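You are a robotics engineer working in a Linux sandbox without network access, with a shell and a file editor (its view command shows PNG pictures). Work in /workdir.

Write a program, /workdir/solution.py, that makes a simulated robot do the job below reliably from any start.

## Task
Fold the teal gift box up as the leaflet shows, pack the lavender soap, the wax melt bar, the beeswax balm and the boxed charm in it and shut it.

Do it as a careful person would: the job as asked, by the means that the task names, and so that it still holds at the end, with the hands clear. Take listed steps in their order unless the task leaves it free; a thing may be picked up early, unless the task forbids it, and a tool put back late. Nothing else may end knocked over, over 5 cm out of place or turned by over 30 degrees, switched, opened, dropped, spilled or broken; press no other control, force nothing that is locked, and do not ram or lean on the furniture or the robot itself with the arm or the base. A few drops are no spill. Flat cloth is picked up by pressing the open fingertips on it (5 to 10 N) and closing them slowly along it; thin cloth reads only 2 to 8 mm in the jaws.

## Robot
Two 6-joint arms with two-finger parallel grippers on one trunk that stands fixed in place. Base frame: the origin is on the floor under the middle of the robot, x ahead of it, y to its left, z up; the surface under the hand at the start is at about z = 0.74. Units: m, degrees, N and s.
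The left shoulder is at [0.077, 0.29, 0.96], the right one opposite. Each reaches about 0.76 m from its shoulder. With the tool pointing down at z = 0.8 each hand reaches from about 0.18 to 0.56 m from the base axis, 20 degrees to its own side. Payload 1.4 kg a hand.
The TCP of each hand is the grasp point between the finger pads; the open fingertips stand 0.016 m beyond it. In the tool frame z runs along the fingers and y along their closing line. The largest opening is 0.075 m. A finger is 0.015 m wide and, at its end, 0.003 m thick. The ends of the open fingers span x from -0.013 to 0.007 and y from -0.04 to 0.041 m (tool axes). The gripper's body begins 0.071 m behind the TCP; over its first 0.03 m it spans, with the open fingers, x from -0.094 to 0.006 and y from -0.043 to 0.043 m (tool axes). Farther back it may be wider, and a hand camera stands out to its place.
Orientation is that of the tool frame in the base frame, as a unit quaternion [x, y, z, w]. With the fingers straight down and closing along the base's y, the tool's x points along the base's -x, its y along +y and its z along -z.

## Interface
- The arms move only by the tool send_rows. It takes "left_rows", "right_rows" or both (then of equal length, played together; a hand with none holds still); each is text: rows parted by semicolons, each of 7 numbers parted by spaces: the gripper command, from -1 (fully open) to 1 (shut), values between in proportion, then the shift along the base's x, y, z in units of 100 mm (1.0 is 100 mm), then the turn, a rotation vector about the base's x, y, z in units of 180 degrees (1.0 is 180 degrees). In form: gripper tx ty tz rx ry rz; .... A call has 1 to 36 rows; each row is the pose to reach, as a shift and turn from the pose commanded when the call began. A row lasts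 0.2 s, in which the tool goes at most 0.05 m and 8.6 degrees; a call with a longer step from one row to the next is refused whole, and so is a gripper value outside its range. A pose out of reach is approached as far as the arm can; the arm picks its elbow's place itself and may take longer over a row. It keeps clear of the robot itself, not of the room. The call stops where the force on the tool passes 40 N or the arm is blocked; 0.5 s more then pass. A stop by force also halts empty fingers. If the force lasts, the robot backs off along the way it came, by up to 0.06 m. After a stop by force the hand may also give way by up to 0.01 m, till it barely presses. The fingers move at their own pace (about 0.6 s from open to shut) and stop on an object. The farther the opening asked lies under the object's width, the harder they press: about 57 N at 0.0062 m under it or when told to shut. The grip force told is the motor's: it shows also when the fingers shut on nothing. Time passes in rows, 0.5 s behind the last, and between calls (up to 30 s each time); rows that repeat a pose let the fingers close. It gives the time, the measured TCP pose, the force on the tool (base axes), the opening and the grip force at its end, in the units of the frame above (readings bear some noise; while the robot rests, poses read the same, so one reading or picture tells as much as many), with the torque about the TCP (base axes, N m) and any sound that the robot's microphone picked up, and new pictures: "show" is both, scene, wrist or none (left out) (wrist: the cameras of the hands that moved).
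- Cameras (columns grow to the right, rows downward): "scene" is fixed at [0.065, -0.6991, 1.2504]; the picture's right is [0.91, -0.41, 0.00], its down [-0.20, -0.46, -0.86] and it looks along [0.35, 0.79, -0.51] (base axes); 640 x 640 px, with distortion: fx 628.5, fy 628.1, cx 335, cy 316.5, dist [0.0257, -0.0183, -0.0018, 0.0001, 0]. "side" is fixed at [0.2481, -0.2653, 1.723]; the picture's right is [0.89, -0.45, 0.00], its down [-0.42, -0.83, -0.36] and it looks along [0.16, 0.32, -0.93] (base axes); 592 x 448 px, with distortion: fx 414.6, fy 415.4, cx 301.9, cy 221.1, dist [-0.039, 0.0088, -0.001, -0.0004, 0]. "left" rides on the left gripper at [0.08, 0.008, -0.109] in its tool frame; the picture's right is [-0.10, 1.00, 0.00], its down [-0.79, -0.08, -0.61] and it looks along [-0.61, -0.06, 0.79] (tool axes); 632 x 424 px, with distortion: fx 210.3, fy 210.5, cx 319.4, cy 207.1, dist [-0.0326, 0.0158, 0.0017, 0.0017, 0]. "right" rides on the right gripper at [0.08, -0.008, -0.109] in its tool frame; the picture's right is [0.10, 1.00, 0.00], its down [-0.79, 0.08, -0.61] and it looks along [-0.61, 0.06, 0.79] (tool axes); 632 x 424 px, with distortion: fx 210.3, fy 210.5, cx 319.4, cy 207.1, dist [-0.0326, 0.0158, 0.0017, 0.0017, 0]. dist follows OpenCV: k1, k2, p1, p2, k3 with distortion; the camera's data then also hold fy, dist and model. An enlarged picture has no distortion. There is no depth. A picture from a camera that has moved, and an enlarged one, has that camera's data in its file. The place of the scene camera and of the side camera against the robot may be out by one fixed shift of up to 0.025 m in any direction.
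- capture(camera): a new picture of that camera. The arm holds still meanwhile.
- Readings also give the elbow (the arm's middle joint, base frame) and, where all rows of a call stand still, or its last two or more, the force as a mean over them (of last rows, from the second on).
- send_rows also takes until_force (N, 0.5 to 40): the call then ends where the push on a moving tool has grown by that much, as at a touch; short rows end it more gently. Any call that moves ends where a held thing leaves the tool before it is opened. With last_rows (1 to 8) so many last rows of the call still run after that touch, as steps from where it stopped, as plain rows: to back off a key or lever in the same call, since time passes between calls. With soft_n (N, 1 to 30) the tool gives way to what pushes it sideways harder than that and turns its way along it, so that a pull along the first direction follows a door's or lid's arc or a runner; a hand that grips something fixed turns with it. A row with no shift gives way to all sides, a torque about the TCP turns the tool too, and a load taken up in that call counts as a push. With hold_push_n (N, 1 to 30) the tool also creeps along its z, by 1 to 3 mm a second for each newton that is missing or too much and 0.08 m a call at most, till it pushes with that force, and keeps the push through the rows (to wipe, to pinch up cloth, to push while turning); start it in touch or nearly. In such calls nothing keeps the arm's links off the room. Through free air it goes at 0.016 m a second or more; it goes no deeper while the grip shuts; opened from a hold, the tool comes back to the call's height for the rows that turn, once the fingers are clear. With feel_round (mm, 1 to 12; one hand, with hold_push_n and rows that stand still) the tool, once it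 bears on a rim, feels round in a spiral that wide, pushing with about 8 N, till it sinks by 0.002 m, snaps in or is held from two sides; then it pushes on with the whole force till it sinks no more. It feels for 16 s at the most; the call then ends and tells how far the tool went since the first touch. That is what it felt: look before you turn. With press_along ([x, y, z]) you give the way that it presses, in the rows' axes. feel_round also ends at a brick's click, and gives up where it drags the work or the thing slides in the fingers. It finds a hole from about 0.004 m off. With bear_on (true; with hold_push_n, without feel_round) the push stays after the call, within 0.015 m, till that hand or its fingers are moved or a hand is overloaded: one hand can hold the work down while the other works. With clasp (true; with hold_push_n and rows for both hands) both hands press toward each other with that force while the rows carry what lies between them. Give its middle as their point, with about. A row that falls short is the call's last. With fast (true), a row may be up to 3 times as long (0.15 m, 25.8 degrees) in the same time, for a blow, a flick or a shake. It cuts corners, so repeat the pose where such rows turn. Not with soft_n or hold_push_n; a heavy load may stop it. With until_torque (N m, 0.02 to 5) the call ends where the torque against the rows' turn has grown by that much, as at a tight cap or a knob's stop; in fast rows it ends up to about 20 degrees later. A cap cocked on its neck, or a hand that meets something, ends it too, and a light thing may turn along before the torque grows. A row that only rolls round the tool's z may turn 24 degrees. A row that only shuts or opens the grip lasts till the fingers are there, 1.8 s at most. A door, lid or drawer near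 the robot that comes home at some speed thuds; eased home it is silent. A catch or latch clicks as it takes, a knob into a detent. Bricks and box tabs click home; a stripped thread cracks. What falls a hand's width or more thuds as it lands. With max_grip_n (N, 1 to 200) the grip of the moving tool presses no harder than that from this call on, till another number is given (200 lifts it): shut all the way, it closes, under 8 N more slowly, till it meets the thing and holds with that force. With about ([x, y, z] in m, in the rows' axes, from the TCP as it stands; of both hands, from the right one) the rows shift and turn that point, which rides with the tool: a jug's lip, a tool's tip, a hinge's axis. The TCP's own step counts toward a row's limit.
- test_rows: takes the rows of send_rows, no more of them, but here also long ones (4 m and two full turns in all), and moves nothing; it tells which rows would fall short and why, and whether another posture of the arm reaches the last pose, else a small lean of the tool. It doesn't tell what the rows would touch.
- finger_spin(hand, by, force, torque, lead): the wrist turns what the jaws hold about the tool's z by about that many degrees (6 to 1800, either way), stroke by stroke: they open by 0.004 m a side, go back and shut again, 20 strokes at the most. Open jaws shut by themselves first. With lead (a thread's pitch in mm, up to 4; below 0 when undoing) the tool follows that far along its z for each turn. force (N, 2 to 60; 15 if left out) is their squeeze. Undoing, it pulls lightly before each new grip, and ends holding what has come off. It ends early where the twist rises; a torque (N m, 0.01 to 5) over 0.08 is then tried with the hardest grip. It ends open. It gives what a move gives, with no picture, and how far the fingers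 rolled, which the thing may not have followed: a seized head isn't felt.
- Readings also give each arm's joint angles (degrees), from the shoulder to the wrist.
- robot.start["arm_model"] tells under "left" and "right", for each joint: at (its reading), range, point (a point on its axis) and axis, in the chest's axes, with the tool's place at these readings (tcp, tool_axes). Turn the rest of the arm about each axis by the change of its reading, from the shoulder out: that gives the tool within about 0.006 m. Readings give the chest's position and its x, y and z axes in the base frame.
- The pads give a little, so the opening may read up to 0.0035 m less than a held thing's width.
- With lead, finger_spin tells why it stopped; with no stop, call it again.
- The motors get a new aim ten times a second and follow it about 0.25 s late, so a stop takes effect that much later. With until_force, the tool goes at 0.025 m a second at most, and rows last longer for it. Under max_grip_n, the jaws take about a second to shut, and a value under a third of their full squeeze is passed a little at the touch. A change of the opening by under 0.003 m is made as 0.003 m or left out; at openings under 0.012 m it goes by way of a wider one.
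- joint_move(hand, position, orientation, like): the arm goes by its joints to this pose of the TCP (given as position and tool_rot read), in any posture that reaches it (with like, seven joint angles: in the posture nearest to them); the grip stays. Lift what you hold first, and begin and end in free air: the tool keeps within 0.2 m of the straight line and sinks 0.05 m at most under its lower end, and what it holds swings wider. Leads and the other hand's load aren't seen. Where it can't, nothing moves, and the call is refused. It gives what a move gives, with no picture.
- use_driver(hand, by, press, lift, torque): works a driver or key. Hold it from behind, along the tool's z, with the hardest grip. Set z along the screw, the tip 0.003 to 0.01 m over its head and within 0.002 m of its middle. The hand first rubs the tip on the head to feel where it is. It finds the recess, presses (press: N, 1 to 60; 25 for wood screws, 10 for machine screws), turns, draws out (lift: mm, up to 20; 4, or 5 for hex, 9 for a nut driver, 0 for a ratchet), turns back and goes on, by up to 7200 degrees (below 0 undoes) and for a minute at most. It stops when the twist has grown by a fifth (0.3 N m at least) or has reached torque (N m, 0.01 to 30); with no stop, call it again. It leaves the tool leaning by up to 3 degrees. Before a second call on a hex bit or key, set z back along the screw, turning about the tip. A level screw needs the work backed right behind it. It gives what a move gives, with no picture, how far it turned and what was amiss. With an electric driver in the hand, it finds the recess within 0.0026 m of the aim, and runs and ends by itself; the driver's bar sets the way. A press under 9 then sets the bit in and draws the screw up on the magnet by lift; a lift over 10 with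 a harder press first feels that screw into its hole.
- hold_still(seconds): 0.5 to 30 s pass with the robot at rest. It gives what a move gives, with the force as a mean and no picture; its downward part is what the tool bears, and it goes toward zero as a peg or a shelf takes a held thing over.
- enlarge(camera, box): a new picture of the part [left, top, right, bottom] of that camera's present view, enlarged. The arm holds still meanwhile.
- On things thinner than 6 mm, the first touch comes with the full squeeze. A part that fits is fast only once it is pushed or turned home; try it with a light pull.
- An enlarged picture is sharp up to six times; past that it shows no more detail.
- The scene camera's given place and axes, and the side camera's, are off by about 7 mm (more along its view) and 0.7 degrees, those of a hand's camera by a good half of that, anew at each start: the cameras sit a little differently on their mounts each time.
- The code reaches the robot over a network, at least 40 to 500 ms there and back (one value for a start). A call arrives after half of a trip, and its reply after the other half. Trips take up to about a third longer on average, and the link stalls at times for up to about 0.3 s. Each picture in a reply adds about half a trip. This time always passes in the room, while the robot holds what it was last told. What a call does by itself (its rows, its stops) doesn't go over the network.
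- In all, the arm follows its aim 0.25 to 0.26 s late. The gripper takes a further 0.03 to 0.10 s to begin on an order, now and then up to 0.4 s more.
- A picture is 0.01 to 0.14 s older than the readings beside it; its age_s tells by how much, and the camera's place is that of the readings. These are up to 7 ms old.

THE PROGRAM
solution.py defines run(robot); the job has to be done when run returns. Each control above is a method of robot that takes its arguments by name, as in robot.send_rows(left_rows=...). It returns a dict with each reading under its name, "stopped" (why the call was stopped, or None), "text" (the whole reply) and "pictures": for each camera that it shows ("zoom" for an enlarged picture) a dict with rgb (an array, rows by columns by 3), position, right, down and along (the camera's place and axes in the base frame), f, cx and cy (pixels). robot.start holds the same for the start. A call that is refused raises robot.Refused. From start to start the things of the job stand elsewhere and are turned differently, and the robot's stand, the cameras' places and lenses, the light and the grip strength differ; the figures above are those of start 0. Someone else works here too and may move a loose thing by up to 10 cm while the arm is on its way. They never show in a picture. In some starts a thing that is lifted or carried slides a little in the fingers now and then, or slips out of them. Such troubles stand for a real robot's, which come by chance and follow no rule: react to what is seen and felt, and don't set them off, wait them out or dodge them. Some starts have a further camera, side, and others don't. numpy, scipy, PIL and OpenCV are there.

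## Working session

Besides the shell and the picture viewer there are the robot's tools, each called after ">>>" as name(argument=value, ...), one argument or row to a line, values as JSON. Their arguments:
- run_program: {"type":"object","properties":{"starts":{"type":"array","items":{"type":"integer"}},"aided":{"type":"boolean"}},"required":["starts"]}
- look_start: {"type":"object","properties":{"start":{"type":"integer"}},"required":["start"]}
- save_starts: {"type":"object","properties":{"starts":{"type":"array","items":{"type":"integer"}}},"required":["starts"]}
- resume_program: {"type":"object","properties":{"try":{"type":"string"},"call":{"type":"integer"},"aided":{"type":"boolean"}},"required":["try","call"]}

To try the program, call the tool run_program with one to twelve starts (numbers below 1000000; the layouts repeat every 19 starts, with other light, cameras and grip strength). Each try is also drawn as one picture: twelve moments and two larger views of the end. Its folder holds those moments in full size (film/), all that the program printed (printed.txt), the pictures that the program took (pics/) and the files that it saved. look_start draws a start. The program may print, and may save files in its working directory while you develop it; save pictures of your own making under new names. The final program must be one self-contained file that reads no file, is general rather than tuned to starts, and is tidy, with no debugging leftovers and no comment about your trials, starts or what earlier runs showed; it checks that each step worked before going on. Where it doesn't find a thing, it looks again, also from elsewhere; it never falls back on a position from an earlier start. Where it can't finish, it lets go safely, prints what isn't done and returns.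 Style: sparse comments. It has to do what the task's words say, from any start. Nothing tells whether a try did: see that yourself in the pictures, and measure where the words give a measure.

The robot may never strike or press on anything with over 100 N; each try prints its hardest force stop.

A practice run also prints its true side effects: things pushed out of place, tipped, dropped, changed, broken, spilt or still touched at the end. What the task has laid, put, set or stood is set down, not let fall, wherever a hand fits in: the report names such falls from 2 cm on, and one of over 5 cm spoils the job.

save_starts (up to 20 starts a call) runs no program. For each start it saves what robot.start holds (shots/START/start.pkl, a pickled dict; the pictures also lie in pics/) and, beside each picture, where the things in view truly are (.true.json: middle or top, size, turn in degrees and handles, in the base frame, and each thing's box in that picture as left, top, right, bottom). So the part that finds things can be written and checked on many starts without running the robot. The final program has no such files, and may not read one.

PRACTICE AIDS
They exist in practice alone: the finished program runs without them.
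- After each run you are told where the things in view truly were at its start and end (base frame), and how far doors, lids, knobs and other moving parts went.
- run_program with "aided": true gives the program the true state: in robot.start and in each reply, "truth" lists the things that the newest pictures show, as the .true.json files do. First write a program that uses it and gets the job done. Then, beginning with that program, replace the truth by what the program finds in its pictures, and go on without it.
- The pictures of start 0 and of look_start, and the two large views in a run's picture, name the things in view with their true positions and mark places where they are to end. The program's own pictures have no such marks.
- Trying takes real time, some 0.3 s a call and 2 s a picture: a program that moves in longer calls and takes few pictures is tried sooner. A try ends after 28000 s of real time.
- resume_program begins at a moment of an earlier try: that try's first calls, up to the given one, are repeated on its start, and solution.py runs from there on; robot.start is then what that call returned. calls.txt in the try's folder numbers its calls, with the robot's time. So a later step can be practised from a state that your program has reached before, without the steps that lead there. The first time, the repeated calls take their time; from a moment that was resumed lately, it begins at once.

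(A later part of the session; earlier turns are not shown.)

```bash
cd /workdir/dev; sed -n 331,570p p7_fold.py
```

```text
        self.yaw = heading(turn(self.axis * np.radians(skew)) @ self.flat)
        self.leans = [self.lean(angle, slack, pitch) for angle, slack in ((15, -0.2), (top, 0.4))]
        self.cost = sum(np.linalg.norm(lean) for lean in self.leans) / 150

    def way(self, angle):
        return turn(self.axis * np.radians(angle + 90)) @ self.flat

    def lean(self, angle, slack, pitch):
        """The least lean at which the tip, not the finger's flank, meets the ear."""
        way = self.way(angle)
        for more in range(0, 60, 4):
            lean = pitch - more * way
            flanks = np.array([(x, y, -1) for x in (0, -0.8) for y in (-0.2, 0.2)]) @ attitude(self.yaw, lean).T
            if (flanks @ way / flanks[:, 2]).max() < slack:
                break
        return lean

    def aim(self, angle, force=0.0, up=0.0):
        s = ramp(angle, [50, self.top - 5], [0, 1])
        point = self.crease + self.way(angle - 90) * ramp(angle, [45, 85], [0.044, 0.036])
        return tip_at(point + Z * (up + ramp(angle, [25, 75], [0.013, 0.028])),
                      attitude(self.yaw, (1 - s) * self.leans[0] + s * self.leans[1]), force=force * self.way(angle))

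    def keys(self):
        return [self.aim(self.start, up=0.05), self.aim(self.start), self.aim(50, 2.5), self.aim(80, 2.5),
                self.aim(self.top + 15, 3), self.aim(40, up=0.045)]


def plan_tuck(rig, hand, name, top):
    obstacles, back = rig.obstacles(), toward_shoulder(rig, hand, carry(rig.box.pose, PANELS[name].crease))
    return best([rated(rig, hand, Tuck(rig.box, name, top, skew, pitch * back), obstacles)
                 for skew in range(-120, 50, 15) for pitch in (-10, 0, 12, 24)], 'fold the ' + name)


def swing_in(rig, hand, tuck, seconds):
    rig.move({hand: tuck.keys()[:2]}, step=0.015)
    rig.move({hand: [tuck.aim(a, ramp(a - tuck.start, [18, 48], [0, 2.5])) for a in np.linspace(tuck.start, 80, 9)]},
             step=0.012)
    sweep(rig, hand, tuck, 80, 2, 6)
    rig.call('hold_still', seconds=seconds)
    rig.move({hand: [tuck.aim(a) for a in np.linspace(tuck.top, 40, 5)[1:]] + [tuck.aim(40, up=0.045)]}, step=0.02, hold=2)


class Draw:
    """Shut fingertips, set down on or behind a thing, slide it from the start to the goal."""

    def __init__(self, touch, weight, start, goal, R, cost):
        self.touch, self.weight, self.start, self.goal, self.cost = touch, weight, start, goal, cost
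        self.R = start[:3, :3].T @ R

    def aim(self, place, up=0.0, force=(0, 0, 0)):
        return tip_at(carry(place, self.touch) + up * Z, place[:3, :3] @ self.R, force=force)

    def keys(self):
        return [self.aim(self.start, 0.05), self.aim(self.start), self.aim(self.goal), self.aim(self.goal, 0.05)]

    def play(self, rig, hand):
        pull = 0.7 * unit(carry(self.goal, self.touch) - carry(self.start, self.touch)) - Z
        rig.move({hand: [self.aim(self.start, 0.01)]}, step=0.02)
        rig.settle(hand)
        rig.move({hand: [self.aim(self.start, 0, -self.weight * Z), self.aim(self.start, 0, self.weight * pull),
                         self.aim(self.goal, 0, self.weight * pull), self.aim(self.goal)]}, step=0.01)
        rig.move({hand: [self.aim(self.goal, 0.05)]}, hold=2)


def draws(rig, touch, weight, start, goal, cost, obstacles):
    spot = carry(start, touch)
    for hand, roll in itertools.product(SIDES, (-90, 0, 90)):
        back = toward_shoulder(rig, hand, spot)
        leans = [pitch * X for pitch in (15, 30, 40)] if spot[0] < 0.24 else [pitch * back for pitch in (15, 30, 45, 55, 62)]
        for lean in [0 * X, *leans]:
            R = attitude(heading(-back) + roll, lean)
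            yield rated(rig, hand, Draw(touch, weight, start, goal, R, cost + np.linalg.norm(lean) / 400), obstacles)


def blank_draws(rig, x, goal):
    """Ways to drag the flat blank by this point of its middle line, without sending it far across the table."""
    cost = ramp(Box(goal).balls()[:, 0].max(), [0.66, 0.74], [0, 0.6])
    return draws(rig, np.array([MM * x, 0, CARD]), 5, rig.box.pose, goal, cost, rig.obstacles())


def plan_turn(rig, angle):
    """Dragging one end of the blank aside turns it about the other."""
    return best([plan for end, centre in ((230, -50), (-110, 165)) for plan in
                 blank_draws(rig, end, about(rig.box.at(centre, 0), rz(angle)) @ rig.box.pose)], 'turn the blank')


def slide_blank(rig, plan):
    hand, draw = plan.hand, plan.stroke
    make_way(rig, plan)
    rig.travel(hand, draw.keys()[0], hold=2)
    draw.start = recheck(rig, hand, needed=False) @ draw.start
    draw.play(rig, hand)
    rig.box = Box(draw.goal, rig.box.angles)
    recheck(rig, hand, slack=0.025)


class Haul:
    """A standing side wall serves as the handle by which the box slides over the table."""
    OPENING = 0.03

    def __init__(self, boxes, name, along, finger, lean):
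        panel = PANELS[name]
        self.place = panel.crease + along * X + 0.02 * panel.out
        self.boxes, self.name, self.finger, self.lean = boxes, name, finger, lean
        self.cost = np.linalg.norm(lean) / 150 + abs(along - 0.025) * 2

    def aim(self, box, opening=0.0, up=0.0, weight=0.0):
        pose = astride(box.frames(), self.name, self.place, self.finger, self.lean)
        return tool_at(frame(up * Z) @ pose, opening, -weight * Z)

    def keys(self):
        return [self.aim(self.boxes[0], self.OPENING, 0.05)] + [self.aim(box) for box in self.boxes[::2]] \
            + [self.aim(self.boxes[-1], self.OPENING, 0.05)]


def slide_path(box, pose, share):
    """Places of the box on its way to the pose, kept from swinging out beyond either end."""
    swing = wrap(heading(pose[:3, 0]) - heading(box.pose[:3, 0]))
    limit = max(box.balls()[:, 0].max(), Box(pose, box.angles).balls()[:, 0].max())
    boxes = []
    for s in np.linspace(0, share, 2 * int(abs(swing * share) / 25) + 3):
        here = frame(box.pose[:3, 3] + s * (pose[:3, 3] - box.pose[:3, 3]), rz(s * swing) @ box.pose[:3, :3])
        here[0, 3] -= max(0, Box(here, box.angles).balls()[:, 0].max() - limit)
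        boxes.append(Box(here, box.angles))
    return boxes


def plan_haul(rig, box, pose, hands=SIDES):
    walls = [f'{side} side' for side in SIDES if box.angles[f'{side} side'] > 55]
    places, plans = (0.025, -0.01) if box.angles['back wall'] < 10 else (-0.03,), []
    for share in (1, 0.7, 0.4):
        boxes = slide_path(box, pose, share)
        for hand, name, along, finger, lean in itertools.product(hands, walls, places, (-1, 1), (0, 15, 30)):
            haul = Haul(boxes, name, along, finger, lean * toward_shoulder(rig, hand, box.pose[:3, 3]))
            haul.cost += (1 - share) * 0.4 + 0.3 * (share < 1)
            plans.append(rated(rig, hand, haul, np.empty((0, 4))))
    return best(plans, 'move the box')


def take_wall(rig, hand, haul, squeeze=25):
    rig.travel(hand, haul.aim(rig.box, haul.OPENING, 0.05), hold=2)
    recheck(rig, hand, needed=False)
    rig.move({hand: [haul.aim(rig.box, haul.OPENING, 0.05), haul.aim(rig.box, haul.OPENING)]}, step=0.02)
    rig.grip(hand, 0.0, squeeze)
    rig.say('  grip', rig.arms[hand].opening)
    if rig.arms[hand].opening < 0.0008:
        raise Trouble('the fingers have missed the card')


def leave_wall(rig, hand, haul):
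    rig.grip(hand, haul.OPENING)
    rig.move({hand: [haul.aim(rig.box, haul.OPENING, 0.05)]}, step=0.02, hold=2)
    rig.disturb(0.01)


def drag(rig, hand, haul):
    rig.travel(other(hand), rest_aim(other(hand)))
    take_wall(rig, hand, haul)
    rig.move({hand: [haul.aim(box) for box in haul.boxes[1:]]}, step=0.02, hold=2)
    rig.box = haul.boxes[-1]
    leave_wall(rig, hand, haul)
    recheck(rig, hand, slack=0.01)


class Swing(Fold):
    """The inner finger leads the back wall up and the lid over; in the end the outer one backs the wall."""
    ALONG = 0,
    AJAR = 160

    def lead(self, angle, force=0.0, back=0.0, brace=0.0):
        """The angle is the lid's, from the table."""
        radius = ramp(angle, [115, 142, 156, self.AJAR, 180], [0.125, 0.06, 0.06, 0.069, 0.066])
        point = self.crease + 0.045 * self.radial(ramp(angle, [0, 100, 110], [0, 88, 90])) + radius * self.radial(angle)
        return tip_at(point - (back + 0.002) * self.way(angle), self.attitude(ramp(angle, [60, 120], [40, 25])),
                      ramp(angle, [115, 140], [0, OPEN]), -self.finger, force * self.way(angle) - brace * self.out)

    def before(self, angle):
        aim = self.lead(angle, back=0.012)
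        return aim._replace(pose=frame(0.04 * self.out) @ aim.pose)

    def keys(self):
        return [self.before(12)] + [self.lead(angle, 2) for angle in np.linspace(12, self.top, 6)]


def lead_lid(rig, hand, swing, top, hold=0):
    start = max(10, rig.box.angles['back wall'] + rig.box.angles['lid'] - 8)
    rig.travel(hand, swing.before(start))
    rig.move({hand: [swing.lead(start, back=0.01)] + [swing.lead(a, 1) for a in np.linspace(start, top, 9)]},
             step=0.02, hold=hold)


class Nudge(Fold):
    """Shut fingertips, coming from the front, bend the flap of the nearly shut lid in over the front wall."""
    ALONG = 0,

    def __init__(self, box, *recipe):
        super().__init__(box, *recipe)
        self.box = box

    def guard(self, inward, up, weight=0.0, opening=0.01):
        """Fingertips astride the wall's outer corner."""
        return tip_at(self.crease - inward * self.out + (up - CARD / 2) * Z, self.attitude(35), opening, -self.finger,
                      -weight * (Z + 0.15 * self.out))

    def flush(self, up, weight=0.0):
        """One fingertip over the wall and one over the lid, so that the lid is pressed no further than level."""
        return tip_at(self.crease - 0.004 * self.out + (0.0465 + up) * Z, self.attitude(0), 0.015, self.finger,
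                      -weight * Z)

    def aim(self, bend, lid=Swing.AJAR, force=0.0, back=0.0):
        flap = self.box.bent({'back wall': 90, 'lid': lid - 90, 'lid flap': bend}).frames()['lid flap']
        point = carry(flap, PANELS['lid flap'].crease + [0.027, 0, -0.004])
        return tip_at(point + back * self.out, self.attitude(30), force=force * flap[:3, 2])

    def keys(self):
        return [self.aim(55, back=0.035), self.aim(55), self.aim(self.top, force=4), self.flush(0, 8)]


def tuck_flap(rig, front, nudge, back, swing):
    """The hands press toward each other until the span between them shows the flap bent past the wall."""
    span = (tip_of(nudge.aim(nudge.top)) - swing.crease) @ nudge.out + 0.002
    for bend, force in ((55, 0), (70, 1.5), (85, 3), (100, 4.5)):
        rig.move({front: [nudge.aim(bend, force=force)], back: [swing.lead(swing.AJAR, 2, brace=force)]}, step=0.008)
    for _ in range(6):
        rig.move({front: [nudge.aim(nudge.top, force=force)], back: [swing.lead(swing.AJAR, 2, brace=force)]},
                 step=0.005, hold=2)
        short = (rig.tip(front) - rig.tip(back, swing.finger)) @ nudge.out - span
        rig.say('  nudged', force, short * 1000)
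        if abs(short) > 0.025:
            raise Trouble('the flap is not between the hands')
        if short < 0.0005:
            break
        force += min(2, 250 * short + 0.3)
    rig.move({front: [nudge.aim(nudge.top, 167, force)], back: [swing.lead(167, 3.5, brace=force)]}, step=0.005, hold=2)
    rig.note('tucked')
    rig.move({front: [nudge.aim(100, 167), nudge.aim(90, 165, back=0.02)], back: [swing.lead(168, 2.5, brace=1)] * 2},
             step=0.005)
```

```bash
cd /workdir/dev; cat p9_job.py; cat x_dev.py e16.py e17.py
```

```text
# Places of the box: with the lid away from the robot, the same but nearer, and with the lid to its right.
LENGTHWISE = frame([0.375, 0, TABLE])
NEARER = frame([0.335, 0, TABLE])
CROSSWISE = frame([0.38, 0.025, TABLE], rz(-90))
SHUT = {'back wall': 88, 'lid': 92, 'lid flap': 87} | {f'{side} back ear': 89 for side in SIDES}
RAISED, ANY = range(0, 120, 3), range(-60, 120, 3)


def survey(rig):
    """Finds the blank, and learns each arm's errors by looking at it from several postures."""
    for hand in SIDES:
        rig.travel(hand, post(hand, 0.31, 0.14, 0.95))
    rig.trim_cameras()
    rig.find_box()
    for hand in SIDES:
        rig.look(rig.view(hand))
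    rig.move({hand: [rest_aim(hand)] for hand in SIDES})
    for hand, sign in SIGN.items():
        flip, seen = np.array([1, sign, 1]), 0
        middle = np.clip(rig.box.at(40, 0) * flip, [0.36, 0, 0], [0.43, 0.1, 1])
        for shift, yaw, lean in (([-0.03, 0.12, 0.08], 0, [0, 40, 0]), ([0.1, 0.06, 0.1], -20, [-25, 0, 0]),
                                 ([-0.02, 0.03, 0.1], -70, [0, 0, 0]), ([0, 0.1, 0.1], 50, [0, 0, 0])):
            aim = tool_at(frame((middle + shift) * flip, attitude(yaw * sign, lean * flip)))
            if rig.joints(hand, [aim]):
                rig.travel(hand, aim, hold=3)
                seen += rig.look(rig.view(hand)) is not None
        rig.travel(hand, rest_aim(hand))
        rig.say('surveyed', hand, seen, (rig.arms[hand].mount - rig.arms[hand].told_mount)[:3, 3] * 1000, rig.arms[hand].shift * 1000)
        if seen < 2:
            raise Trouble(f'the {hand} hand does not see the box')


def centred(box):
    return frame([0.375 if box.way(X)[0] > -0.2 else 0.41, 0, TABLE], box.pose[:3, :3])


def clear_table(rig):
    """Sets aside the items that lie where the box is to be folded and turned."""
    search(rig, ITEMS)
    places = rig.box.pose, centred(rig.box), LENGTHWISE, NEARER, CROSSWISE
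    boxes = [box for start, goal in zip(places, places[1:]) for box in slide_path(Box(start), goal, 1)]
    for name in ITEMS:
        for _ in range(5):
            if clearance(rig, name, rig.things[name][:3, 3], boxes) > 0.07:
                break
            shift_item(rig, name, boxes, False)


def ready_blank(rig):
    """Slides the flat blank to the middle and turns it roughly lengthwise, either way round."""
    for _ in range(10):
        skew, goal = heading(rig.box.way(X)), centred(rig.box)
        if np.linalg.norm(gap(rig.box.pose, goal)[:3]) > 0.045:
            plan = best(blank_draws(rig, 55, goal), 'slide the blank')
        elif 32 < abs(skew) < 145:
            plan = plan_turn(rig, np.clip(15 * np.sign(skew) - skew, -40, 40))
        else:
            return
        rig.say('slide', plan.hand, round(plan.score, 2), plan.stroke.touch, gap(rig.box.pose, plan.stroke.goal))
        slide_blank(rig, plan)
        rig.say('  missed by', gap(rig.box.pose, plan.stroke.goal) * [1000, 1000, 0, 0, 0, 57])
    raise Trouble('the blank does not slide into place')


def bring(rig, goal, slack=0.015):
    for _ in range(6):
        miss = gap(rig.box.pose, goal)
        if np.linalg.norm(miss[:3]) < slack and abs(miss[5]) < 5.3 * slack:
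            return
        plan = plan_haul(rig, rig.box, goal)
        rig.say('haul', plan.hand, plan.stroke.name, round(plan.score, 2))
        drag(rig, plan.hand, plan.stroke)
    raise Trouble('the box does not slide into place')


def aimed(rig, work, unsure=None):
    recheck(rig, work.hand, unsure)
    return type(work.stroke)(rig.box, *work.stroke.recipe)


def begin(rig, work, pin):
    """Pins the card, and fits the stroke to where the working hand then sees it."""
    press(rig, pin)
    rig.travel(work.hand, work.stroke.keys()[0], hold=2)
    return aimed(rig, work)


def confirm(rig, hand, name, least, angles=RAISED):
    recheck(rig, hand, {name: angles})
    if rig.box.angles[name] < least:
        raise Trouble(f'the {name} has not stayed folded')


def pry_up(rig, name, spots):
    work, pin = plan_pinned(rig, Pry, name, 28, spots)
    rig.plans('pry ' + name, work, pin)
    lift_edge(rig, work.hand, begin(rig, work, pin))
    rig.box = rig.box.bent({name: 12})
    confirm(rig, work.hand, name, 6, range(0, 30, 2))
    let_up(rig, pin)


def fold_flat(rig, name, top, spots, seconds, follow=None):
    """Overfolds a panel that lies on the table, so that it stays up; the spots to hold go from near to far."""
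    if rig.box.angles[name] < 14:
        pry_up(rig, name, spots[2:])
    work, pin = plan_pinned(rig, Flip, name, top, spots[:3])
    rig.plans(name, work, pin)
    turn_over(rig, work.hand, begin(rig, work, pin), seconds)
    rig.box = rig.box.bent({name: SET * top} | (follow or {}))
    let_up(rig, pin)
    confirm(rig, work.hand, name, top / 2)


def fold_side(rig, side):
    if rig.box.angles[f'{side} side'] < 78:
        spots = [(x, -SIGN[side] * y) for x, y in ((0, 25), (0, 45), (0, 55), (-45, 55), (105, 65))]
        fold_flat(rig, f'{side} side', 156, spots, 8, {f'{side} {end} ear': SPLAYED for end in ('front', 'back')})


def ease(rig, side):
    try:
        return min(plan_fold(rig, kind, f'{side} side', top).score for kind, top in ((Pry, 28), (Flip, 156)))
    except Trouble:
        return -9


def fold_sides(rig):
    """The side that is easier to reach goes up first, and is the handle to turn the box by."""
    if all(rig.box.angles[f'{side} side'] < 70 for side in SIDES):
        ready_blank(rig)
        fold_side(rig, max(SIDES, key=lambda side: ease(rig, side) + rig.box.angles[f'{side} side'] / 10))
    bring(rig, LENGTHWISE)
    for side in SIDES:
        fold_side(rig, side)


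def fold_ear(rig, side, end, top):
    name = f'{side} {end} ear'
    if rig.box.angles[name] < 52:
        bring(rig, LENGTHWISE)
        work = plan_tuck(rig, side, name, top)
        spots = [rig.box.at(25 if end == 'front' else -25, -SIGN[side] * 35, 3), rig.box.at(150, -SIGN[side] * 40, 3)]
        pin = plan_pin(rig, work, spots, 14)
        rig.plans(name, work, pin)
        swing_in(rig, side, begin(rig, work, pin), 3)
        rig.box = rig.box.bent({name: 0.7 * top})
        let_up(rig, pin)
        confirm(rig, side, name, 52, ANY)


def fold_ears(rig):
    for side in SIDES:
        fold_ear(rig, side, 'back', 118)
        fold_ear(rig, side, 'front', 105)


def fold_wings(rig):
    for side in SIDES:
        if rig.box.angles[f'{side} lid wing'] < 84:
            bring(rig, NEARER)
            spots = [(x, -SIGN[side] * y) for x, y in ((195, 5), (195, 20), (195, 35), (195, 68), (130, 68))]
            fold_flat(rig, f'{side} lid wing', 168, spots, 4)


def crease_front(rig):
    """One hand lifts the box by a side wall, so that the other can get under the front and bend it up."""
    work = plan_fold(rig, Roll, 'front wall', 90)
    hand, holder = work.hand, other(work.hand)
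    haul = plan_haul(rig, rig.box, rig.box.pose, [holder]).stroke
    rig.travel(hand, rest_aim(hand))
    take_wall(rig, holder, haul)
    rig.travel(hand, work.stroke.keys()[0], hold=2)
    roll = aimed(rig, work)
    roll.crease += 0.055 * rig.box.way(PANELS[haul.name].out)
    rig.move({hand: [roll.place(-0.115, 0.02, 40), roll.place(-0.115, 0.008, 40)]}, step=0.02)
    rig.move({holder: [haul.aim(rig.box, up=0.03)]}, step=0.015)
    rig.move({hand: [roll.place(-0.087, 0.008, 40)]}, step=0.01)
    rig.move({holder: [haul.aim(rig.box), haul.aim(rig.box, weight=6)]}, step=0.015)
    rig.move({hand: [roll.lead(angle) for angle in range(10, 61, 10)]}, step=0.01, hold=10)
    rig.move({hand: [roll.lead(30), roll.place(-0.115, 0.03, 40), roll.keys()[0]]})
    rig.box = rig.box.bent({'front wall': 22})
    leave_wall(rig, holder, haul)
    confirm(rig, hand, 'front wall', 12, range(0, 60, 2))


def fold_front(rig):
    if rig.box.angles['front wall'] < 76:
        rig.clicks = 0
    if rig.clicks < 2:
        bring(rig, CROSSWISE)
        if rig.box.angles['front wall'] < 12:
            crease_front(rig)
        work, pin = plan_pinned(rig, Roll, 'front wall', 90, [(30, y) for y in (0, 40, -40)])
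        rig.plans('front', work, pin)
        roll = begin(rig, work, pin)
        roll_over(rig, work.hand, roll)
        rig.box = rig.box.bent(LOCKED)
        rig.move({pin.hand: [pin.stroke.aim(0, 13)]})
        click_home(rig, work.hand, roll)
        let_up(rig, pin)
        confirm(rig, work.hand, 'front wall', 76, range(30, 93, 3))
    rig.box = rig.box.bent(LOCKED)


def fold_flap(rig):
    if rig.box.angles['lid flap'] < 50:
        bring(rig, CROSSWISE)
        fold_flat(rig, 'lid flap', 105, [(195, 0), (180, 30), (180, -30), (30, 0), (0, 0)], 3)


def raise_back(rig):
    """Lifts the lid by a wing until the back crease takes a set, then leads the back wall upright."""
    if rig.box.angles['back wall'] > 32:
        return
    bring(rig, CROSSWISE)
    boxes = [rig.box.bent({'back wall': angle, 'lid': 0.12 * angle}) for angle in np.linspace(0, 48, 7)]
    work = plan_fold(rig, Swing, 'back wall', 102)
    hand = work.hand
    lift = best([rated(rig, hand, Haul(boxes, f'{side} lid wing', 0.025, finger, lean * rig.box.way(X)), np.empty((0, 4)))
                 for side in SIDES for finger in (-1, 1) for lean in (0, 10, 20)], 'lift the lid')
    both = lift._replace(balls=np.r_[lift.balls, work.balls], ordered=np.r_[lift.ordered, work.ordered])
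    pin = plan_pin(rig, both, [rig.box.at(x, 0, 3) for x in (0, -20)], 14)
    rig.plans('back', work, pin)
    press(rig, pin)
    if rig.box.angles['back wall'] < 8:
        take_wall(rig, hand, lift.stroke, 10)
        rig.move({hand: [lift.stroke.aim(box) for box in boxes[1:]]}, step=0.02, hold=12)
        rig.move({hand: [lift.stroke.aim(box) for box in boxes[5:1:-1]]}, step=0.02)
        rig.box = rig.box.bent(boxes[2].angles)
        leave_wall(rig, hand, lift.stroke)
    swing = Swing(rig.box, *work.stroke.recipe)
    lead_lid(rig, hand, swing, swing.top, hold=10)
    rig.move({hand: [swing.lead(angle) for angle in (85, 70, 55, 40)] + [swing.before(40)]}, step=0.02)
    rig.box = rig.box.bent({'back wall': 43, 'lid': 1})
    rig.travel(hand, rest_aim(hand))
    let_up(rig, pin)
    confirm(rig, pin.hand, 'back wall', 32, range(0, 90, 2))


def pack(rig):
    """An item that has slipped into the box is taken once more and set in its place, if the fingers fit round it."""
    for name in ITEMS:
        for _ in range(6):
            if in_box(rig, name) and (name in rig.seated or not plan_packing(rig, name)):
                break
            shift_item(rig, name, [rig.box], True)
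    search(rig, ITEMS, [('left', over_box(rig))])
    if not all(in_box(rig, name) for name in ITEMS):
        raise Trouble('not everything lies in the box')


def is_shut(box):
    return box.angles['back wall'] + box.angles['lid'] > 174


def shut_lid(rig):
    if is_shut(rig.box):
        return
    bring(rig, CROSSWISE, 0.028)
    work = plan_fold(rig, Nudge, 'front wall', 108)
    front, back = work.hand, other(work.hand)
    rig.travel(back, rest_aim(back))
    rig.travel(front, work.stroke.guard(0, 0.08), hold=2)
    nudge = aimed(rig, work)
    rig.move({front: [nudge.guard(0.003, 0.056)]}, step=0.015)
    rig.settle(front)
    rig.move({front: [nudge.guard(0.004, 0.048), nudge.guard(0.005, 0.048, 9)]}, step=0.005, hold=2)
    swing = plan_fold(rig, Swing, 'back wall', 180, [back]).stroke
    rig.say('shut', front, work.score, nudge.recipe, swing.recipe)
    lead_lid(rig, back, swing, 115)
    rig.box = rig.box.bent({'back wall': 50, 'lid': 30})
    rig.move({back: [swing.lead(angle, 1.5) for angle in (125, 135, 142, 146)]}, step=0.012)
    rig.move({front: [nudge.guard(*place, opening=0.016) for place in ((0.005, 0.05), (0, 0.058), (-0.035, 0.06))]},
             step=0.015)
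    rig.move({front: [nudge.keys()[0]]}, step=0.015)
    rig.move({back: [swing.lead(angle, 2) for angle in (151, 156, swing.AJAR)]}, step=0.008, hold=2)
    rig.note('ajar')
    tuck_flap(rig, front, nudge, back, swing)
    rig.box = rig.box.bent(SHUT)
    rig.move({front: [nudge.guard(-0.02, 0.1), nudge.flush(0.05)]}, step=0.02)
    rig.settle(front)
    rig.note('over')
    rig.move({front: [nudge.flush(0), nudge.flush(0, 9)], back: [swing.lead(178, brace=1.5)] * 2}, step=0.006, hold=8)
    rig.note('flush')
    rig.move({front: [nudge.flush(0), nudge.flush(0.06)], back: [swing.lead(178), swing.lead(178, back=0.06)]}, step=0.015)
    rig.move({hand: [rest_aim(hand)] for hand in SIDES}, hold=20)
    study(rig, LID)
    if not is_shut(rig.box):
        raise Trouble('the lid has sprung open')


def let_go(rig):
    """Opens the fingers, draws each hand back the way it points and takes it to its place of rest."""
    for hand, arm in sorted(rig.arms.items(), key=lambda entry: -entry[1].push[2]):
        with suppress(Trouble):
            if arm.adrift:
                rig.resync(hand)
            if arm.opening > arm.width + MM:
                rig.grip(hand, min(arm.opening + 0.015, OPEN))
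            if rig.tip(hand)[2] < TABLE + 0.12:
                rig.rise(hand, 0.07, along_fingers=True)
    for hand in SIDES * 2:
        with suppress(Trouble):
            rig.travel(hand, rest_aim(hand))
            rig.resync(hand)


def roughed_out(views, box, folds):
    """The place of the box and the angles of these folds, as far as its silhouettes tell them."""
    for _ in range(2):
        for name in folds:
            linked = {fold: [box.angles[fold], *folds[fold][::3]] for fold in (PANELS[name].parent, name) if fold in folds}
            box = likeliest(views, box, linked, outline_merit)
        box = locate(views, box, 0.16, 40)
    return box


def study(rig, folds):
    """Looks at the box from afar and then from nearer, to find it again and the angles of these folds."""
    views = []
    for hand, place in itertools.product(SIDES, ((0.27, 0.18, 1.0, 0, 35), (0.42, 0.3, 0.89, -60, 50))):
        go_over(rig, hand, post(hand, *place, opening=0))
        views.append(rig.view(hand))
    rig.box = roughed_out(views, rig.box, folds)
    rig.disturb(0.02)
    fits = [rig.look(view, folds) for view in views]
    for hand in SIDES:
        aim = post(hand, 0.35, 0.08, 0.91, -30, 25, 0)
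        if any(fits) and any(rig.room(hand, q, 0, rig.obstacles()) > 0.04 for q in rig.joints(hand, [aim]) or ()):
            go_over(rig, hand, aim)
            fits.append(rig.look(rig.view(hand), folds))
        rig.travel(hand, rest_aim(hand))
    views = [fit.view for fit in fits if fit]
    if not views:
        raise Trouble('the box is lost from sight')
    for name, angles in [*folds.items()] * 2:
        rig.box = likeliest(views, rig.box, {name: [rig.box.angles[name], *angles]})
    for view in views:
        rig.look(view)
    rig.say('studied', len(views), ' '.join('%s=%.0f/%.0f' % (short(k), rig.box.angles[k], rig.truth.get(k, {}).get('now', -99)) for k in folds))


def both(name, angles):
    return {f'{side} {name}': angles for side in SIDES}


LID = {'back wall': range(0, 96, 3), 'lid': range(0, 102, 3), 'lid flap': range(-21, 105, 3)}
# What each step is called, and the folds that it may have changed if it breaks off.
STEPS = (('find the blank', survey, {}),
         ('make room', clear_table, {}),
         ('fold the sides', fold_sides, both('side', RAISED) | both('front ear', (0, -20, SPLAYED))
          | both('back ear', (0, -20, SPLAYED))),
         ('fold the ears', fold_ears, both('front ear', ANY) | both('back ear', ANY)),
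         ('fold the wings', fold_wings, both('lid wing', RAISED)),
         ('lock the front', fold_front, dict.fromkeys(('front wall', 'wall top', 'inner wall'), range(0, 105, 3))),
         ('fold the flap', fold_flap, {'lid flap': RAISED}),
         ('raise the back', raise_back, LID),
         ('pack the items', pack, {}),
         ('shut the lid', shut_lid, LID))


def persist(rig, action, folds):
    """Tries a step until it has worked; after each mishap the hands let go and look afresh."""
    for attempt in range(8):
        rig.whim = attempt > 1
        try:
            if attempt and rig.box:
                study(rig, folds)
            action(rig)
            return True
        except Trouble as trouble:
            print(f'Mishap: {trouble}')
            rig.note('mishap')
            let_go(rig)
    return False


def run(robot):
    rig = Watcher(robot)
    for number, (_, action, folds) in enumerate(STEPS):
        if not persist(rig, action, folds):
            print('Not done:', ', '.join(step[0] for step in STEPS[number:]))
            return

import pickle, time
np.set_printoptions(suppress=True, linewidth=200, precision=2)
class Dev(Watcher):
    told={}; quiet=loud=False; clicks=0
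    def __init__(s,robot):
        s.cams=list(robot.start['pictures']); s.calls=0; s.log=[]; s.truth={}; s.time=0; s.views={h:[] for h in SIDES}; super().__init__(robot); s.take(robot.start)
    def take(s,r):
        if r.get('pictures'):
            for t in r.get('truth',[]): s.truth[t['name'].replace('teal gift box ','')]=t|{'call':s.calls}
    def note_call(s,name,r):
        s.calls+=1; s.time=r.get('time',s.time); s.take(r)
        s.log.append(dict(call=s.calls,name=name,r=r|{'pictures':{k:p|{'rgb':cv2.imencode('.jpg',p['rgb'],[cv2.IMWRITE_JPEG_QUALITY,90 if k in SIDES else 70])[1]} for k,p in r.get('pictures',{}).items()}},q={h:a.q.copy() for h,a in s.arms.items()},order={h:a.order.copy() for h,a in s.arms.items()},pose={h:a.pose() for h,a in s.arms.items()},mount={h:a.mount for h,a in s.arms.items()}))
        extra=[(k+': '+str(v))[:200] for k,v in r.items() if not (k in('stopped','text','time','pictures','truth') or k.startswith(('left_','right_','chest')) or 'joints allow' in k or k=='taken' or 'of its own' in k or k==r['stopped'] or k=='stops so far')]
        if r['stopped'] or extra: print('!',s.calls,(r['stopped'] or '')[:90],extra if not r['stopped'] else '')
    def checkpoint(s,name):
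        pickle.dump(s.__dict__|dict(robot=None,log=[],looks=[],box=(s.box.pose,s.box.angles),arms={h:a.__dict__ for h,a in s.arms.items()}),open(name+'.pkl','wb'))
        print('checkpoint',name,'call',s.calls,'t',s.time)
    @classmethod
    def resume(c,robot,path):
        s=c.__new__(c); s.__dict__.update(pickle.load(open('/workdir/runs/'+path,'rb'))); s.robot=robot; s.box=Box(*s.box)
        for h,d in list(s.arms.items()): s.arms[h]=Arm.__new__(Arm); s.arms[h].__dict__.update(d)
        return s
    @classmethod
    def at(c,robot,run,call):
        k=next(k for k in pickle.load(open(f'/workdir/runs/{run}/looks.pkl','rb')) if k['call']==call)
        s=c.__new__(c); s.__dict__.update(robot=robot,calls=call,log=[],truth=k['truth'],time=0,clutter={},box=Box(*k['box']),covariance=k['cov'],arms={})
        s.__dict__.update(k.get('more',{}))
        for h,d in k['arms'].items(): s.arms[h]=Arm.__new__(Arm); s.arms[h].__dict__.update(d)
        return s
    def save(s): pickle.dump(s.log,open('log.pkl','wb')); pickle.dump(getattr(s,'looks',[]),open('looks.pkl','wb'))
    def true_box(s):
        b=s.truth['teal gift box']; return Box(frame([*b['centre'][:2],TABLE],rz(b['yaw']+90)),{k:t['now'] for k,t in s.truth.items() if 'now' in t})
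    def note(s,*what,cam='side'):
        s.call('capture',camera=cam if cam in s.cams else 'scene'); b=s.truth['teal gift box']
        print(s.calls,*what,b['centre'],b['yaw'],b['tilt'],' '.join(short(k)+'=%d'%s.truth[k]['now'] for k in NAMES[1:] if k in s.truth and s.truth[k]['call']==s.calls and abs(s.truth[k]['now']-s.told.get(k,0))>1.5 and not s.told.update({k:s.truth[k]['now']})))
    def say(s,*w):
        if w[0]=='  sight':
            t=s.truth.get(w[1])
            if w[2]>0.3: print(s.calls,*w[:3],t and t['call']==s.calls and np.r_[(w[3][:2,3]-t['centre'][:2])*1000,wrap(heading(w[3][:3,0])-t['yaw'],180)].round())
            return
        if 'sweep' not in w[0] or s.loud: print(s.calls,*w)
    def plans(s,name,work,pin): print(name,work.hand,round(work.score,2),work.stroke.recipe[2:],'pin',round(pin.score,2),round(pin.stroke.weight),(carry(invert(s.box.pose),pin.stroke.spot)*1000).round()[:2],pin.stroke.R[:,2])
    def look(s,view,unsure=None):
        hand=view.arm.side; s.looks=getattr(s,'looks',[])
        s.looks.append(dict(call=s.calls,hand=hand,unsure=unsure,box=(s.box.pose,s.box.angles),cov=s.covariance.copy(),arms={h:copy.deepcopy(a.__dict__) for h,a in s.arms.items()},truth=copy.deepcopy(s.truth),more=dict(things=dict(s.things),cams=s.cams)))
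        fit=super().look(view,unsure); t=s.truth.get('teal gift box'); e=''
        if not fit: print(s.calls,' look',hand[0],'FAILED'); return fit
        if t and t['call']==s.calls: e=np.r_[(s.box.pose[:2,3]-t['centre'][:2])*1000,wrap(heading(s.box.pose[:3,0])-90-t['yaw'])].round().astype(int)
        tr=lambda k:'/%.0f'%s.truth[k]['now'] if k in s.truth and s.truth[k]['call']==s.calls else ''
        bad=[k for k in NAMES[1:] if k in (unsure or {}) or tr(k) and abs(s.truth[k]['now']-s.box.angles[k])>6]
        if s.quiet: return fit
        f=support(fit.view,expected_marks(fit.view,s.box))
        print(s.calls,' look',hand[0],'%d/%d'%(f.sum(),len(f)),e,' '.join('%s=%.0f%s'%(short(k),s.box.angles[k],tr(k)) for k in bad))
        return fit
short=lambda k:''.join(w[0] for w in k.split())+k[-1]
def run_steps(g,first=0,last=99,audit=False):
    import sys,traceback
    sys.stdout=open('out.txt','w',buffering=1) if type(g.robot).__name__!='Fake' else sys.stdout
    try:
        for _,step,folds in STEPS[first:last]:
            if not persist(g,step,folds): print('GAVE UP',step.__name__); break
            g.checkpoint(step.__name__)
            if audit and folds and step is not shut_lid:
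                keep=g.box.angles; g.box=g.box.bent({k:0 for k in folds}) if step is not raise_back else g.box; g.quiet=True
                try: study(g,folds)
                except Trouble as t: print('AUDIT',t); let_go(g)
                g.box=g.box.bent(keep); g.quiet=False
        if step is shut_lid: g.call('hold_still',seconds=20)
        g.told.clear(); g.note('end',cam='scene')
    except Exception: traceback.print_exc(file=sys.stdout); raise
    finally: g.save(); sys.stdout=sys.__stdout__
def run(robot): run_steps(Dev(robot))
def run(robot): run_steps(Dev(robot),audit=True)
```

```bash
cd /workdir/dev; cat p8_items.py; cat o.sh lg.py q.py ed.py
```

```text
# Colours are logs of red and blue over green, less those of the table.
WHITE = -0.11, 0.27


def hues(view):
    """The picture's colours, with the card made to look like the table."""
    rgb = cv2.GaussianBlur(view.rgb, (0, 0), 0.6)
    ratios = np.log((rgb[..., ::2] + 12) / (rgb[..., 1:2] + 12))
    wood = (ratios[..., 0] > 0.03) & (ratios[..., 1] < -0.12)
    if wood.mean() < 0.02:
        return np.zeros_like(ratios)
    plain = cv2.erode(np.float32(view.teal < 0.07), np.ones((3, 3)))
    return (ratios - np.median(ratios[wood], 0)) * plain[..., None]


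class Item:
    """A block or tin with a white label; its frame is at the middle of its underside, x along its length."""

    def __init__(self, size, corner, label, colour, slot):
        self.size, self.corner, self.label = MM * np.array(size), MM * corner, MM * np.array(label)
        self.colour, self.slot = np.array(colour), slot
        self.core = self.size[:2] / 2 - self.corner
        self.round = 2 * corner == size[0]

    def offsets(self, points):
        """For each point, its distance beyond the outline and the way out."""
        out = points - np.clip(points, -self.core, self.core)
        return np.linalg.norm(out, axis=1, keepdims=True) - self.corner, unit(out)

    def outline(self):
        bearings = np.radians(np.arange(5, 360, 10))
        far = np.c_[np.cos(bearings), np.sin(bearings)] * self.size[:2] * 0.72
        beyond, out = self.offsets(far)
        return far - beyond * out, out

    def seen(self, view, colours, poses, points, out):
        """The colours at points of the top; those beyond a side that faces the camera are taken on the ground."""
        eyes = np.einsum('nji,nj->ni', poses[:, :3, :3], view.pose[:3, 3] - poses[:, :3, 3])
        heights = self.size[2] * (((eyes[:, None, :2] - points) * out).sum(2) <= 0)
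        local = np.dstack([np.broadcast_to(points, (len(poses), *points.shape)), heights])
        return view.sample(colours, view.project(local @ poses[:, :3, :3].transpose(0, 2, 1) + poses[:, None, :3, 3]))

    def likeness(self, view, colours, poses, pitch):
        """The correlation of the picture with the item's pattern, at each pose."""
        spans = [np.arange(pitch / 2, half + 0.011, pitch) for half in self.size[:2] / 2]
        points = np.array(list(itertools.product(*(np.r_[-span, span] for span in spans))))
        beyond, out = self.offsets(points)
        on_label = (np.abs(points) < self.label / 2).all(1, keepdims=True)
        expected = np.where(on_label, WHITE, self.colour) * (beyond < 0)
        seen = self.seen(view, colours, poses, points, out * (beyond > 0))
        expected, seen = expected - expected.mean(0), seen - seen.mean(1, keepdims=True)
        power = (expected ** 2).sum()
        return (seen * expected).sum((1, 2)) / np.sqrt(power * np.maximum((seen ** 2).sum((1, 2)), 0.25 * power))

    def proof(self, view, colours, pose):
        """The likeness, provided that the border differs from the label in the right way."""
        points, out = self.outline()
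        score = self.likeness(view, colours, pose[None], 0.002)[0]
        image = np.log(view.rgb[..., 0] + 12) if self.round else colours
        border, label = (self.seen(view, image, pose[None], ring, 0 * out)[0] for ring in (points - 0.0025 * out, points / 2))
        if self.round:
            paler = np.percentile(label, 70) - np.percentile(border, 30)
            return (score - 0.12) * (paler > 0.17 or score > 0.86)
        tint, wanted = border.mean(0) - label.mean(0), self.colour - WHITE
        return score * (abs(heading(tint) - heading(wanted)) < 18 and tint @ wanted > 0.3 * wanted @ wanted)

    def refined(self, view, colours, pose):
        for step in (3, 3, 2, 2, 1, 1, 0.5):
            moves = np.array([frame(MM * step * np.array([x, y, 0]), rz(2.5 * step * angle)) for x in (-1, 0, 1)
                              for y in (-1, 0, 1) for angle in ([0] if self.round else (-1, 0, 1))])
            pose = pose @ moves[self.likeness(view, colours, pose @ moves, 0.002).argmax()]
        return pose

    def seek(self, view, centre, span):
        """The proof and the pose of the best match within span of the centre, in that frame's plane."""
        colours, steps = hues(view), np.arange(-span, span + MM, 0.007)
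        spots = np.array([(x, y, self.size[2]) for x in steps for y in steps])
        tops = carry(centre, spots)
        pale = view.sample(colours, view.project(tops).reshape(len(steps), -1, 2))[..., 1].ravel() > 0.08
        spots = spots[pale & (np.abs(tops[:, 0] - 0.47) < 0.32) & view.shows(tops)] * [1, 1, 0]
        if not len(spots):
            return 0.0, centre
        poses = np.array([centre @ np.array([frame(spot, rz(angle)) for spot in spots])
                          for angle in ([0] if self.round else range(-80, 90, 20))])
        scores = np.array([self.likeness(view, colours, row, 0.005) for row in poses])
        found = []
        while not found or len(found) < 6 and scores.max() > 0.4:
            turned, k = np.unravel_index(scores.argmax(), scores.shape)
            scores[:, np.linalg.norm(spots - spots[k], axis=1) < 0.025] = -1
            pose = self.refined(view, colours, poses[turned, k])
            found.append((self.proof(view, colours, pose), pose))
        return max(found, key=lambda match: match[0])


ITEMS = {'lavender soap': Item((64, 44, 18), 4, (41, 38), (0.14, 0.57), (27, -36)),
         'wax melt bar': Item((70, 36, 17), 2, (53, 30), (0.38, -0.46), (-30, 34)),
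         'boxed charm': Item((54, 36, 16), 2, (46, 30), (0.3, 0.36), (-30, -42)),
         'beeswax balm': Item((47, 47, 18), 23.5, (33, 30), WHITE, (27, 38))}
VANTAGES = [(x, y, pitch) for y in (0.27, 0.08, 0.42) for x, pitch in ((0.31, -8), (0.43, 12), (0.52, 28))]


def in_box(rig, name):
    outline = np.pad(ITEMS[name].outline()[0], ((0, 0), (0, 1)))
    x, y, _ = carry(invert(rig.box.pose) @ rig.things[name], outline).T
    return x.min() > -0.061 and x.max() < 0.074 and np.abs(y).max() < 0.08


def sight(rig, name, view, span):
    """Seeks an item round its last place. Among the others in the box it stands out less than on the table."""
    last = rig.things.get(name)
    searches = [(frame([0.45, 0, TABLE]) if span > 0.3 else last, span, 0.6)]
    if last is not None and in_box(rig, name):
        searches.append((last, 0.014, 0.4))
    for centre, reach, least in searches:
        proof, pose = ITEMS[name].seek(view, centre, reach)
        rig.say('  sight', name, round(proof, 2), pose)
        if proof > least:
            on_base = PANELS['base'].covers(carry(invert(rig.box.pose), pose[None, :3, 3]))[0]
            rig.things[name] = frame([*pose[:2, 3], TABLE + CARD * on_base], pose[:3, :3])
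            return True
    return False


def over_box(rig):
    return tool_at(frame(rig.box.at(-10, 0, 150) + 0.03 * X, DOWN @ ry(15)))


def search(rig, names, first=()):
    """Looks over the table from one place after another until it has seen these items."""
    missing = set(names)
    places = [(hand, tool_at(frame([x, y * SIGN[hand], 0.96], DOWN @ ry(-pitch))))
              for x, y, pitch in VANTAGES for hand in SIDES]
    for hand, aim in [*first, *places]:
        if missing and rig.joints(hand, [aim]):
            go_over(rig, hand, aim)
            view = rig.view(hand)
            missing = {name for name in missing if not sight(rig, name, view, 0.58)}
    if missing:
        raise Trouble(f'the {min(missing)} is not seen')


class Carry:
    """Takes an item by its long sides from the start to the goal."""
    UNTOUCHED = 1,

    def __init__(self, item, start, goal, pitch, cost):
        R, self.item = DOWN @ ry(-pitch), item
        self.hold = frame([-R[0] @ [-0.002, 0, 0.008], 0, 0.0045 - R[2] @ fingertip(R, 0, 0)], R)
        self.width, self.start, self.goal, self.cost = item.size[1], start, goal, cost + abs(pitch - 12) / 120
        self.lift = 0.06 if max(start[2, 3], goal[2, 3]) > TABLE + MM else 0.04

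    def aim(self, place, up=0.0, slack=None):
        return tool_at(frame(up * Z) @ place @ self.hold, 0.0 if slack is None else self.width + slack)

    def slack(self, place):
        return 0.01 if place[2, 3] > TABLE + MM else 0.027

    def keys(self):
        return [self.aim(place, up, self.slack(place)) for place in (self.start, self.goal) for up in (0.065, 0)]

    def holds(self, arm):
        return abs(arm.opening - self.width) < 0.005

    def set_down(self, rig, hand, place):
        rig.move({hand: [self.aim(place, self.lift), self.aim(place, 0.022)]}, step=0.015)
        rig.settle(hand)
        rig.move({hand: [self.aim(place, 0.0005)]}, step=0.008, hold=2)
        rig.grip(hand, self.width + self.slack(place))
        rig.move({hand: [self.aim(place, 0.065, self.slack(place))]}, step=0.02, hold=2)

    def play(self, rig, hand):
        arm, slack = rig.arms[hand], self.slack(self.start)
        rig.move({hand: [self.aim(self.start, up, slack) for up in (0.065, 0.024)]}, step=0.02)
        rig.settle(hand)
        rig.move({hand: [self.aim(self.start, 0, slack)]}, step=0.012, hold=1)
        rig.grip(hand, 0.0, 12)
        rig.say('  gripped', arm.opening)
        if not self.holds(arm):
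            raise Trouble('the fingers have missed an item')
        try:
            rig.move({hand: [self.aim(self.start, self.lift)]}, step=0.02)
            rig.travel(hand, self.aim(self.goal, self.lift), hold=2)
            self.trim(rig, hand)
            self.set_down(rig, hand, self.goal)
        except Trouble:
            if self.holds(arm) and arm.width == 0:
                rig.rise(hand, max(0.005, self.aim(self.goal, self.lift).pose[2, 3] - arm.pose()[2, 3]))
                rig.travel(hand, self.aim(self.start, self.lift))
                self.set_down(rig, hand, self.start)
            raise

    def trim(self, rig, hand):
        """Allows for where the item sits in the fingers and, over the box, for where that is."""
        view, arm = rig.view(hand), rig.arms[hand]
        if self.goal[2, 3] > TABLE + MM:
            before = rig.box.pose
            rig.disturb(0.003)
            rig.look(view)
            self.goal = rig.box.pose @ invert(before) @ self.goal
            view.pose = arm.pose() @ arm.mount
        proof, place = self.item.seek(view, arm.pose() @ invert(self.hold), 0.014)
        rig.say('  held', round(proof, 2), gap(arm.pose() @ invert(self.hold), place) * [1000, 1000, 1000, 57, 57, 57])
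        if proof > 0.5:
            self.hold = invert(place) @ arm.pose()


def clearance(rig, name, point, boxes):
    """How far a point is from these places of the box, and from the other items."""
    card = np.vstack([box.balls()[:, :2] for box in boxes])
    covered = any(np.isfinite(card_depth(box.frames(), point + Z, point[None])) for box in boxes)
    others = [np.linalg.norm(pose[:2, 3] - point[:2]) - 0.025 for thing, pose in rig.things.items() if thing != name]
    return 0.0 if covered else min([np.linalg.norm(card - point[:2], axis=1).min(), *others])


def plan_carry(rig, name, goals, pitches):
    """The goals are pairs of a place and its cost."""
    item, obstacles = ITEMS[name], rig.obstacles(without=name)
    starts = [rig.things[name] @ frame(R=rz(angle)) for angle in range(0, 360, 20 if item.round else 180)]
    return max((rated(rig, hand, Carry(item, start, goal, pitch, cost + abs(gap(start, goal)[5]) / 10), obstacles)
                for hand in SIDES for start in starts for goal, cost in goals for pitch in pitches),
               key=lambda plan: plan.score)


def plan_draw(rig, name):
    """For an item that lies too far or too near to be gripped: a push from behind it."""
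    start, plans = rig.things[name], []
    shoulders = [arm.points[0][:2] for arm in rig.arms.values()]
    for bearing, length in itertools.product(range(0, 360, 20), (0.07, 0.11)):
        goal, way = frame(rz(bearing) @ X * length) @ start, start[:3, :3].T @ rz(bearing) @ X
        room = min(clearance(rig, name, point, [rig.box]) for point in np.linspace(start[:3, 3], goal[:3, 3], 5)[1:])
        awkward = min(abs(np.linalg.norm(goal[:2, 3] - shoulder) - 0.38) for shoulder in shoulders)
        if room > 0.04 and goal[0, 3] > min(0.3, start[0, 3] + 0.02) and abs(goal[1, 3]) < 0.52:
            touch = 0.007 * Z - way * (0.012 + (ITEMS[name].outline()[0] @ way[:2]).max())
            plans += draws(rig, touch, 1, start, goal, awkward, rig.obstacles(without=name))
    return best(plans, 'reach the ' + name)


def plan_packing(rig, name):
    slot = frame(rig.box.at(*ITEMS[name].slot, CARD / MM), rz(wrap(heading(rig.box.way(Y)), 180)))
    plan = plan_carry(rig, name, [(slot, 0)], (12, 20))
    return plan if plan.score > 0.1 else None


def plan_aside(rig, name, boxes):
    """The best way to get an item clear of these places of the box, or else to where it can be gripped."""
    goals = []
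    for sign in SIGN.values():
        spots = [np.array([x, sign * y, TABLE]) for x in np.arange(0.33, 0.54, 0.05) for y in np.arange(0.32, 0.53, 0.05)]
        costs = [ramp(clearance(rig, name, spot, boxes), [0.05, 0.09, 0.12], [3, 0.15, 0]) + abs(spot[1]) / 2 - 0.2
                 for spot in spots]
        goals += [(frame(spots[k]), costs[k]) for k in np.argsort(costs)[:2]]
    plan = plan_carry(rig, name, goals, (-20, -10, 0, 12, 22, 32, 42))
    return plan if plan.score > -0.3 else plan_draw(rig, name)


def shift_item(rig, name, boxes, packing):
    """Makes one move with the item, unless a last look from just above shows it somewhere else."""
    plan, before = packing and plan_packing(rig, name) or plan_aside(rig, name, boxes), rig.things[name]
    hand, stroke = plan.hand, plan.stroke
    rig.say('shift', name, hand, type(stroke).__name__, round(plan.score, 2), stroke.goal[:3, 3])
    make_way(rig, plan)
    rig.travel(hand, stroke.keys()[0], hold=2)
    if sight(rig, name, rig.view(hand), 0.12):
        moved = gap(before, rig.things[name])
        if np.linalg.norm(moved[:2]) > 0.02 or abs(moved[5]) > 0.25:
            return
        stroke.start = rig.things[name] @ invert(before) @ stroke.start
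        if in_box(rig, name):
            rig.seated.add(name)
        stroke.play(rig, hand)
        rig.things[name] = stroke.goal
        if in_box(rig, name):
            rig.seated.add(name)
        if sight(rig, name, rig.view(hand), 0.12):
            return
    search(rig, [name], [(hand, over_box(rig))] * packing)
# summary of a batch: o.sh 066
cd /workdir/runs; for d in $1_start*; do echo "== $d: $(grep -c . $d/out.txt) lines; $(grep checkpoint $d/out.txt | tail -1)"; grep -E -B${2:-0} "^Mishap|GAVE|Error|^! " $d/out.txt | grep -v "heard" | cut -c1-${3:-130}; grep " end " $d/out.txt | cut -c1-200; done
import pickle,sys,numpy as np
np.set_printoptions(suppress=True,precision=1,linewidth=220)
L=pickle.load(open(f'/workdir/runs/{sys.argv[1]}/log.pkl','rb')); a,b=int(sys.argv[2]),int(sys.argv[3])
for l in L:
    r=l['r']
    if a<=l['call']<=b and 'left_position' in r and l['name'] not in('capture','enlarge'):
        for h in sys.argv[4:]: print(l['call'],r['time'],h[0],l['pose'][h][:3,3]*1000,np.degrees(l['q'][h]).round(0),np.degrees(l['order'][h]-l['q'][h]),r[h+'_wrist_force'],r[h+'_opening'])
exec(open('/workdir/dev/v0.py').read())
import sys
ims=[]
for a in sys.argv[1:]:
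    run,c=a.split(':')
    l=next(l for l in load(run) if l['call']==int(c))
    if not l['r'].get('pictures'): print(l['r']['text'][:900])
    for k,p in l['r'].get('pictures',{}).items(): ims.append(p['rgb'])
if ims: sheet(ims,2)
def sub(f,a,b,n=1):
    f='/workdir/dev/'+f; s=open(f).read(); assert s.count(a)>=1,(f,a); open(f,'w').write(s.replace(a,b) if n==0 else s.replace(a,b,n))
def cut(f,a,b,new):
    "replace from the start of a up to (not including) b; b None = end"
    f='/workdir/dev/'+f; s=open(f).read(); i=s.index(a); j=len(s) if b is None else s.index(b,i+1); open(f,'w').write(s[:i]+new+s[j:])
```

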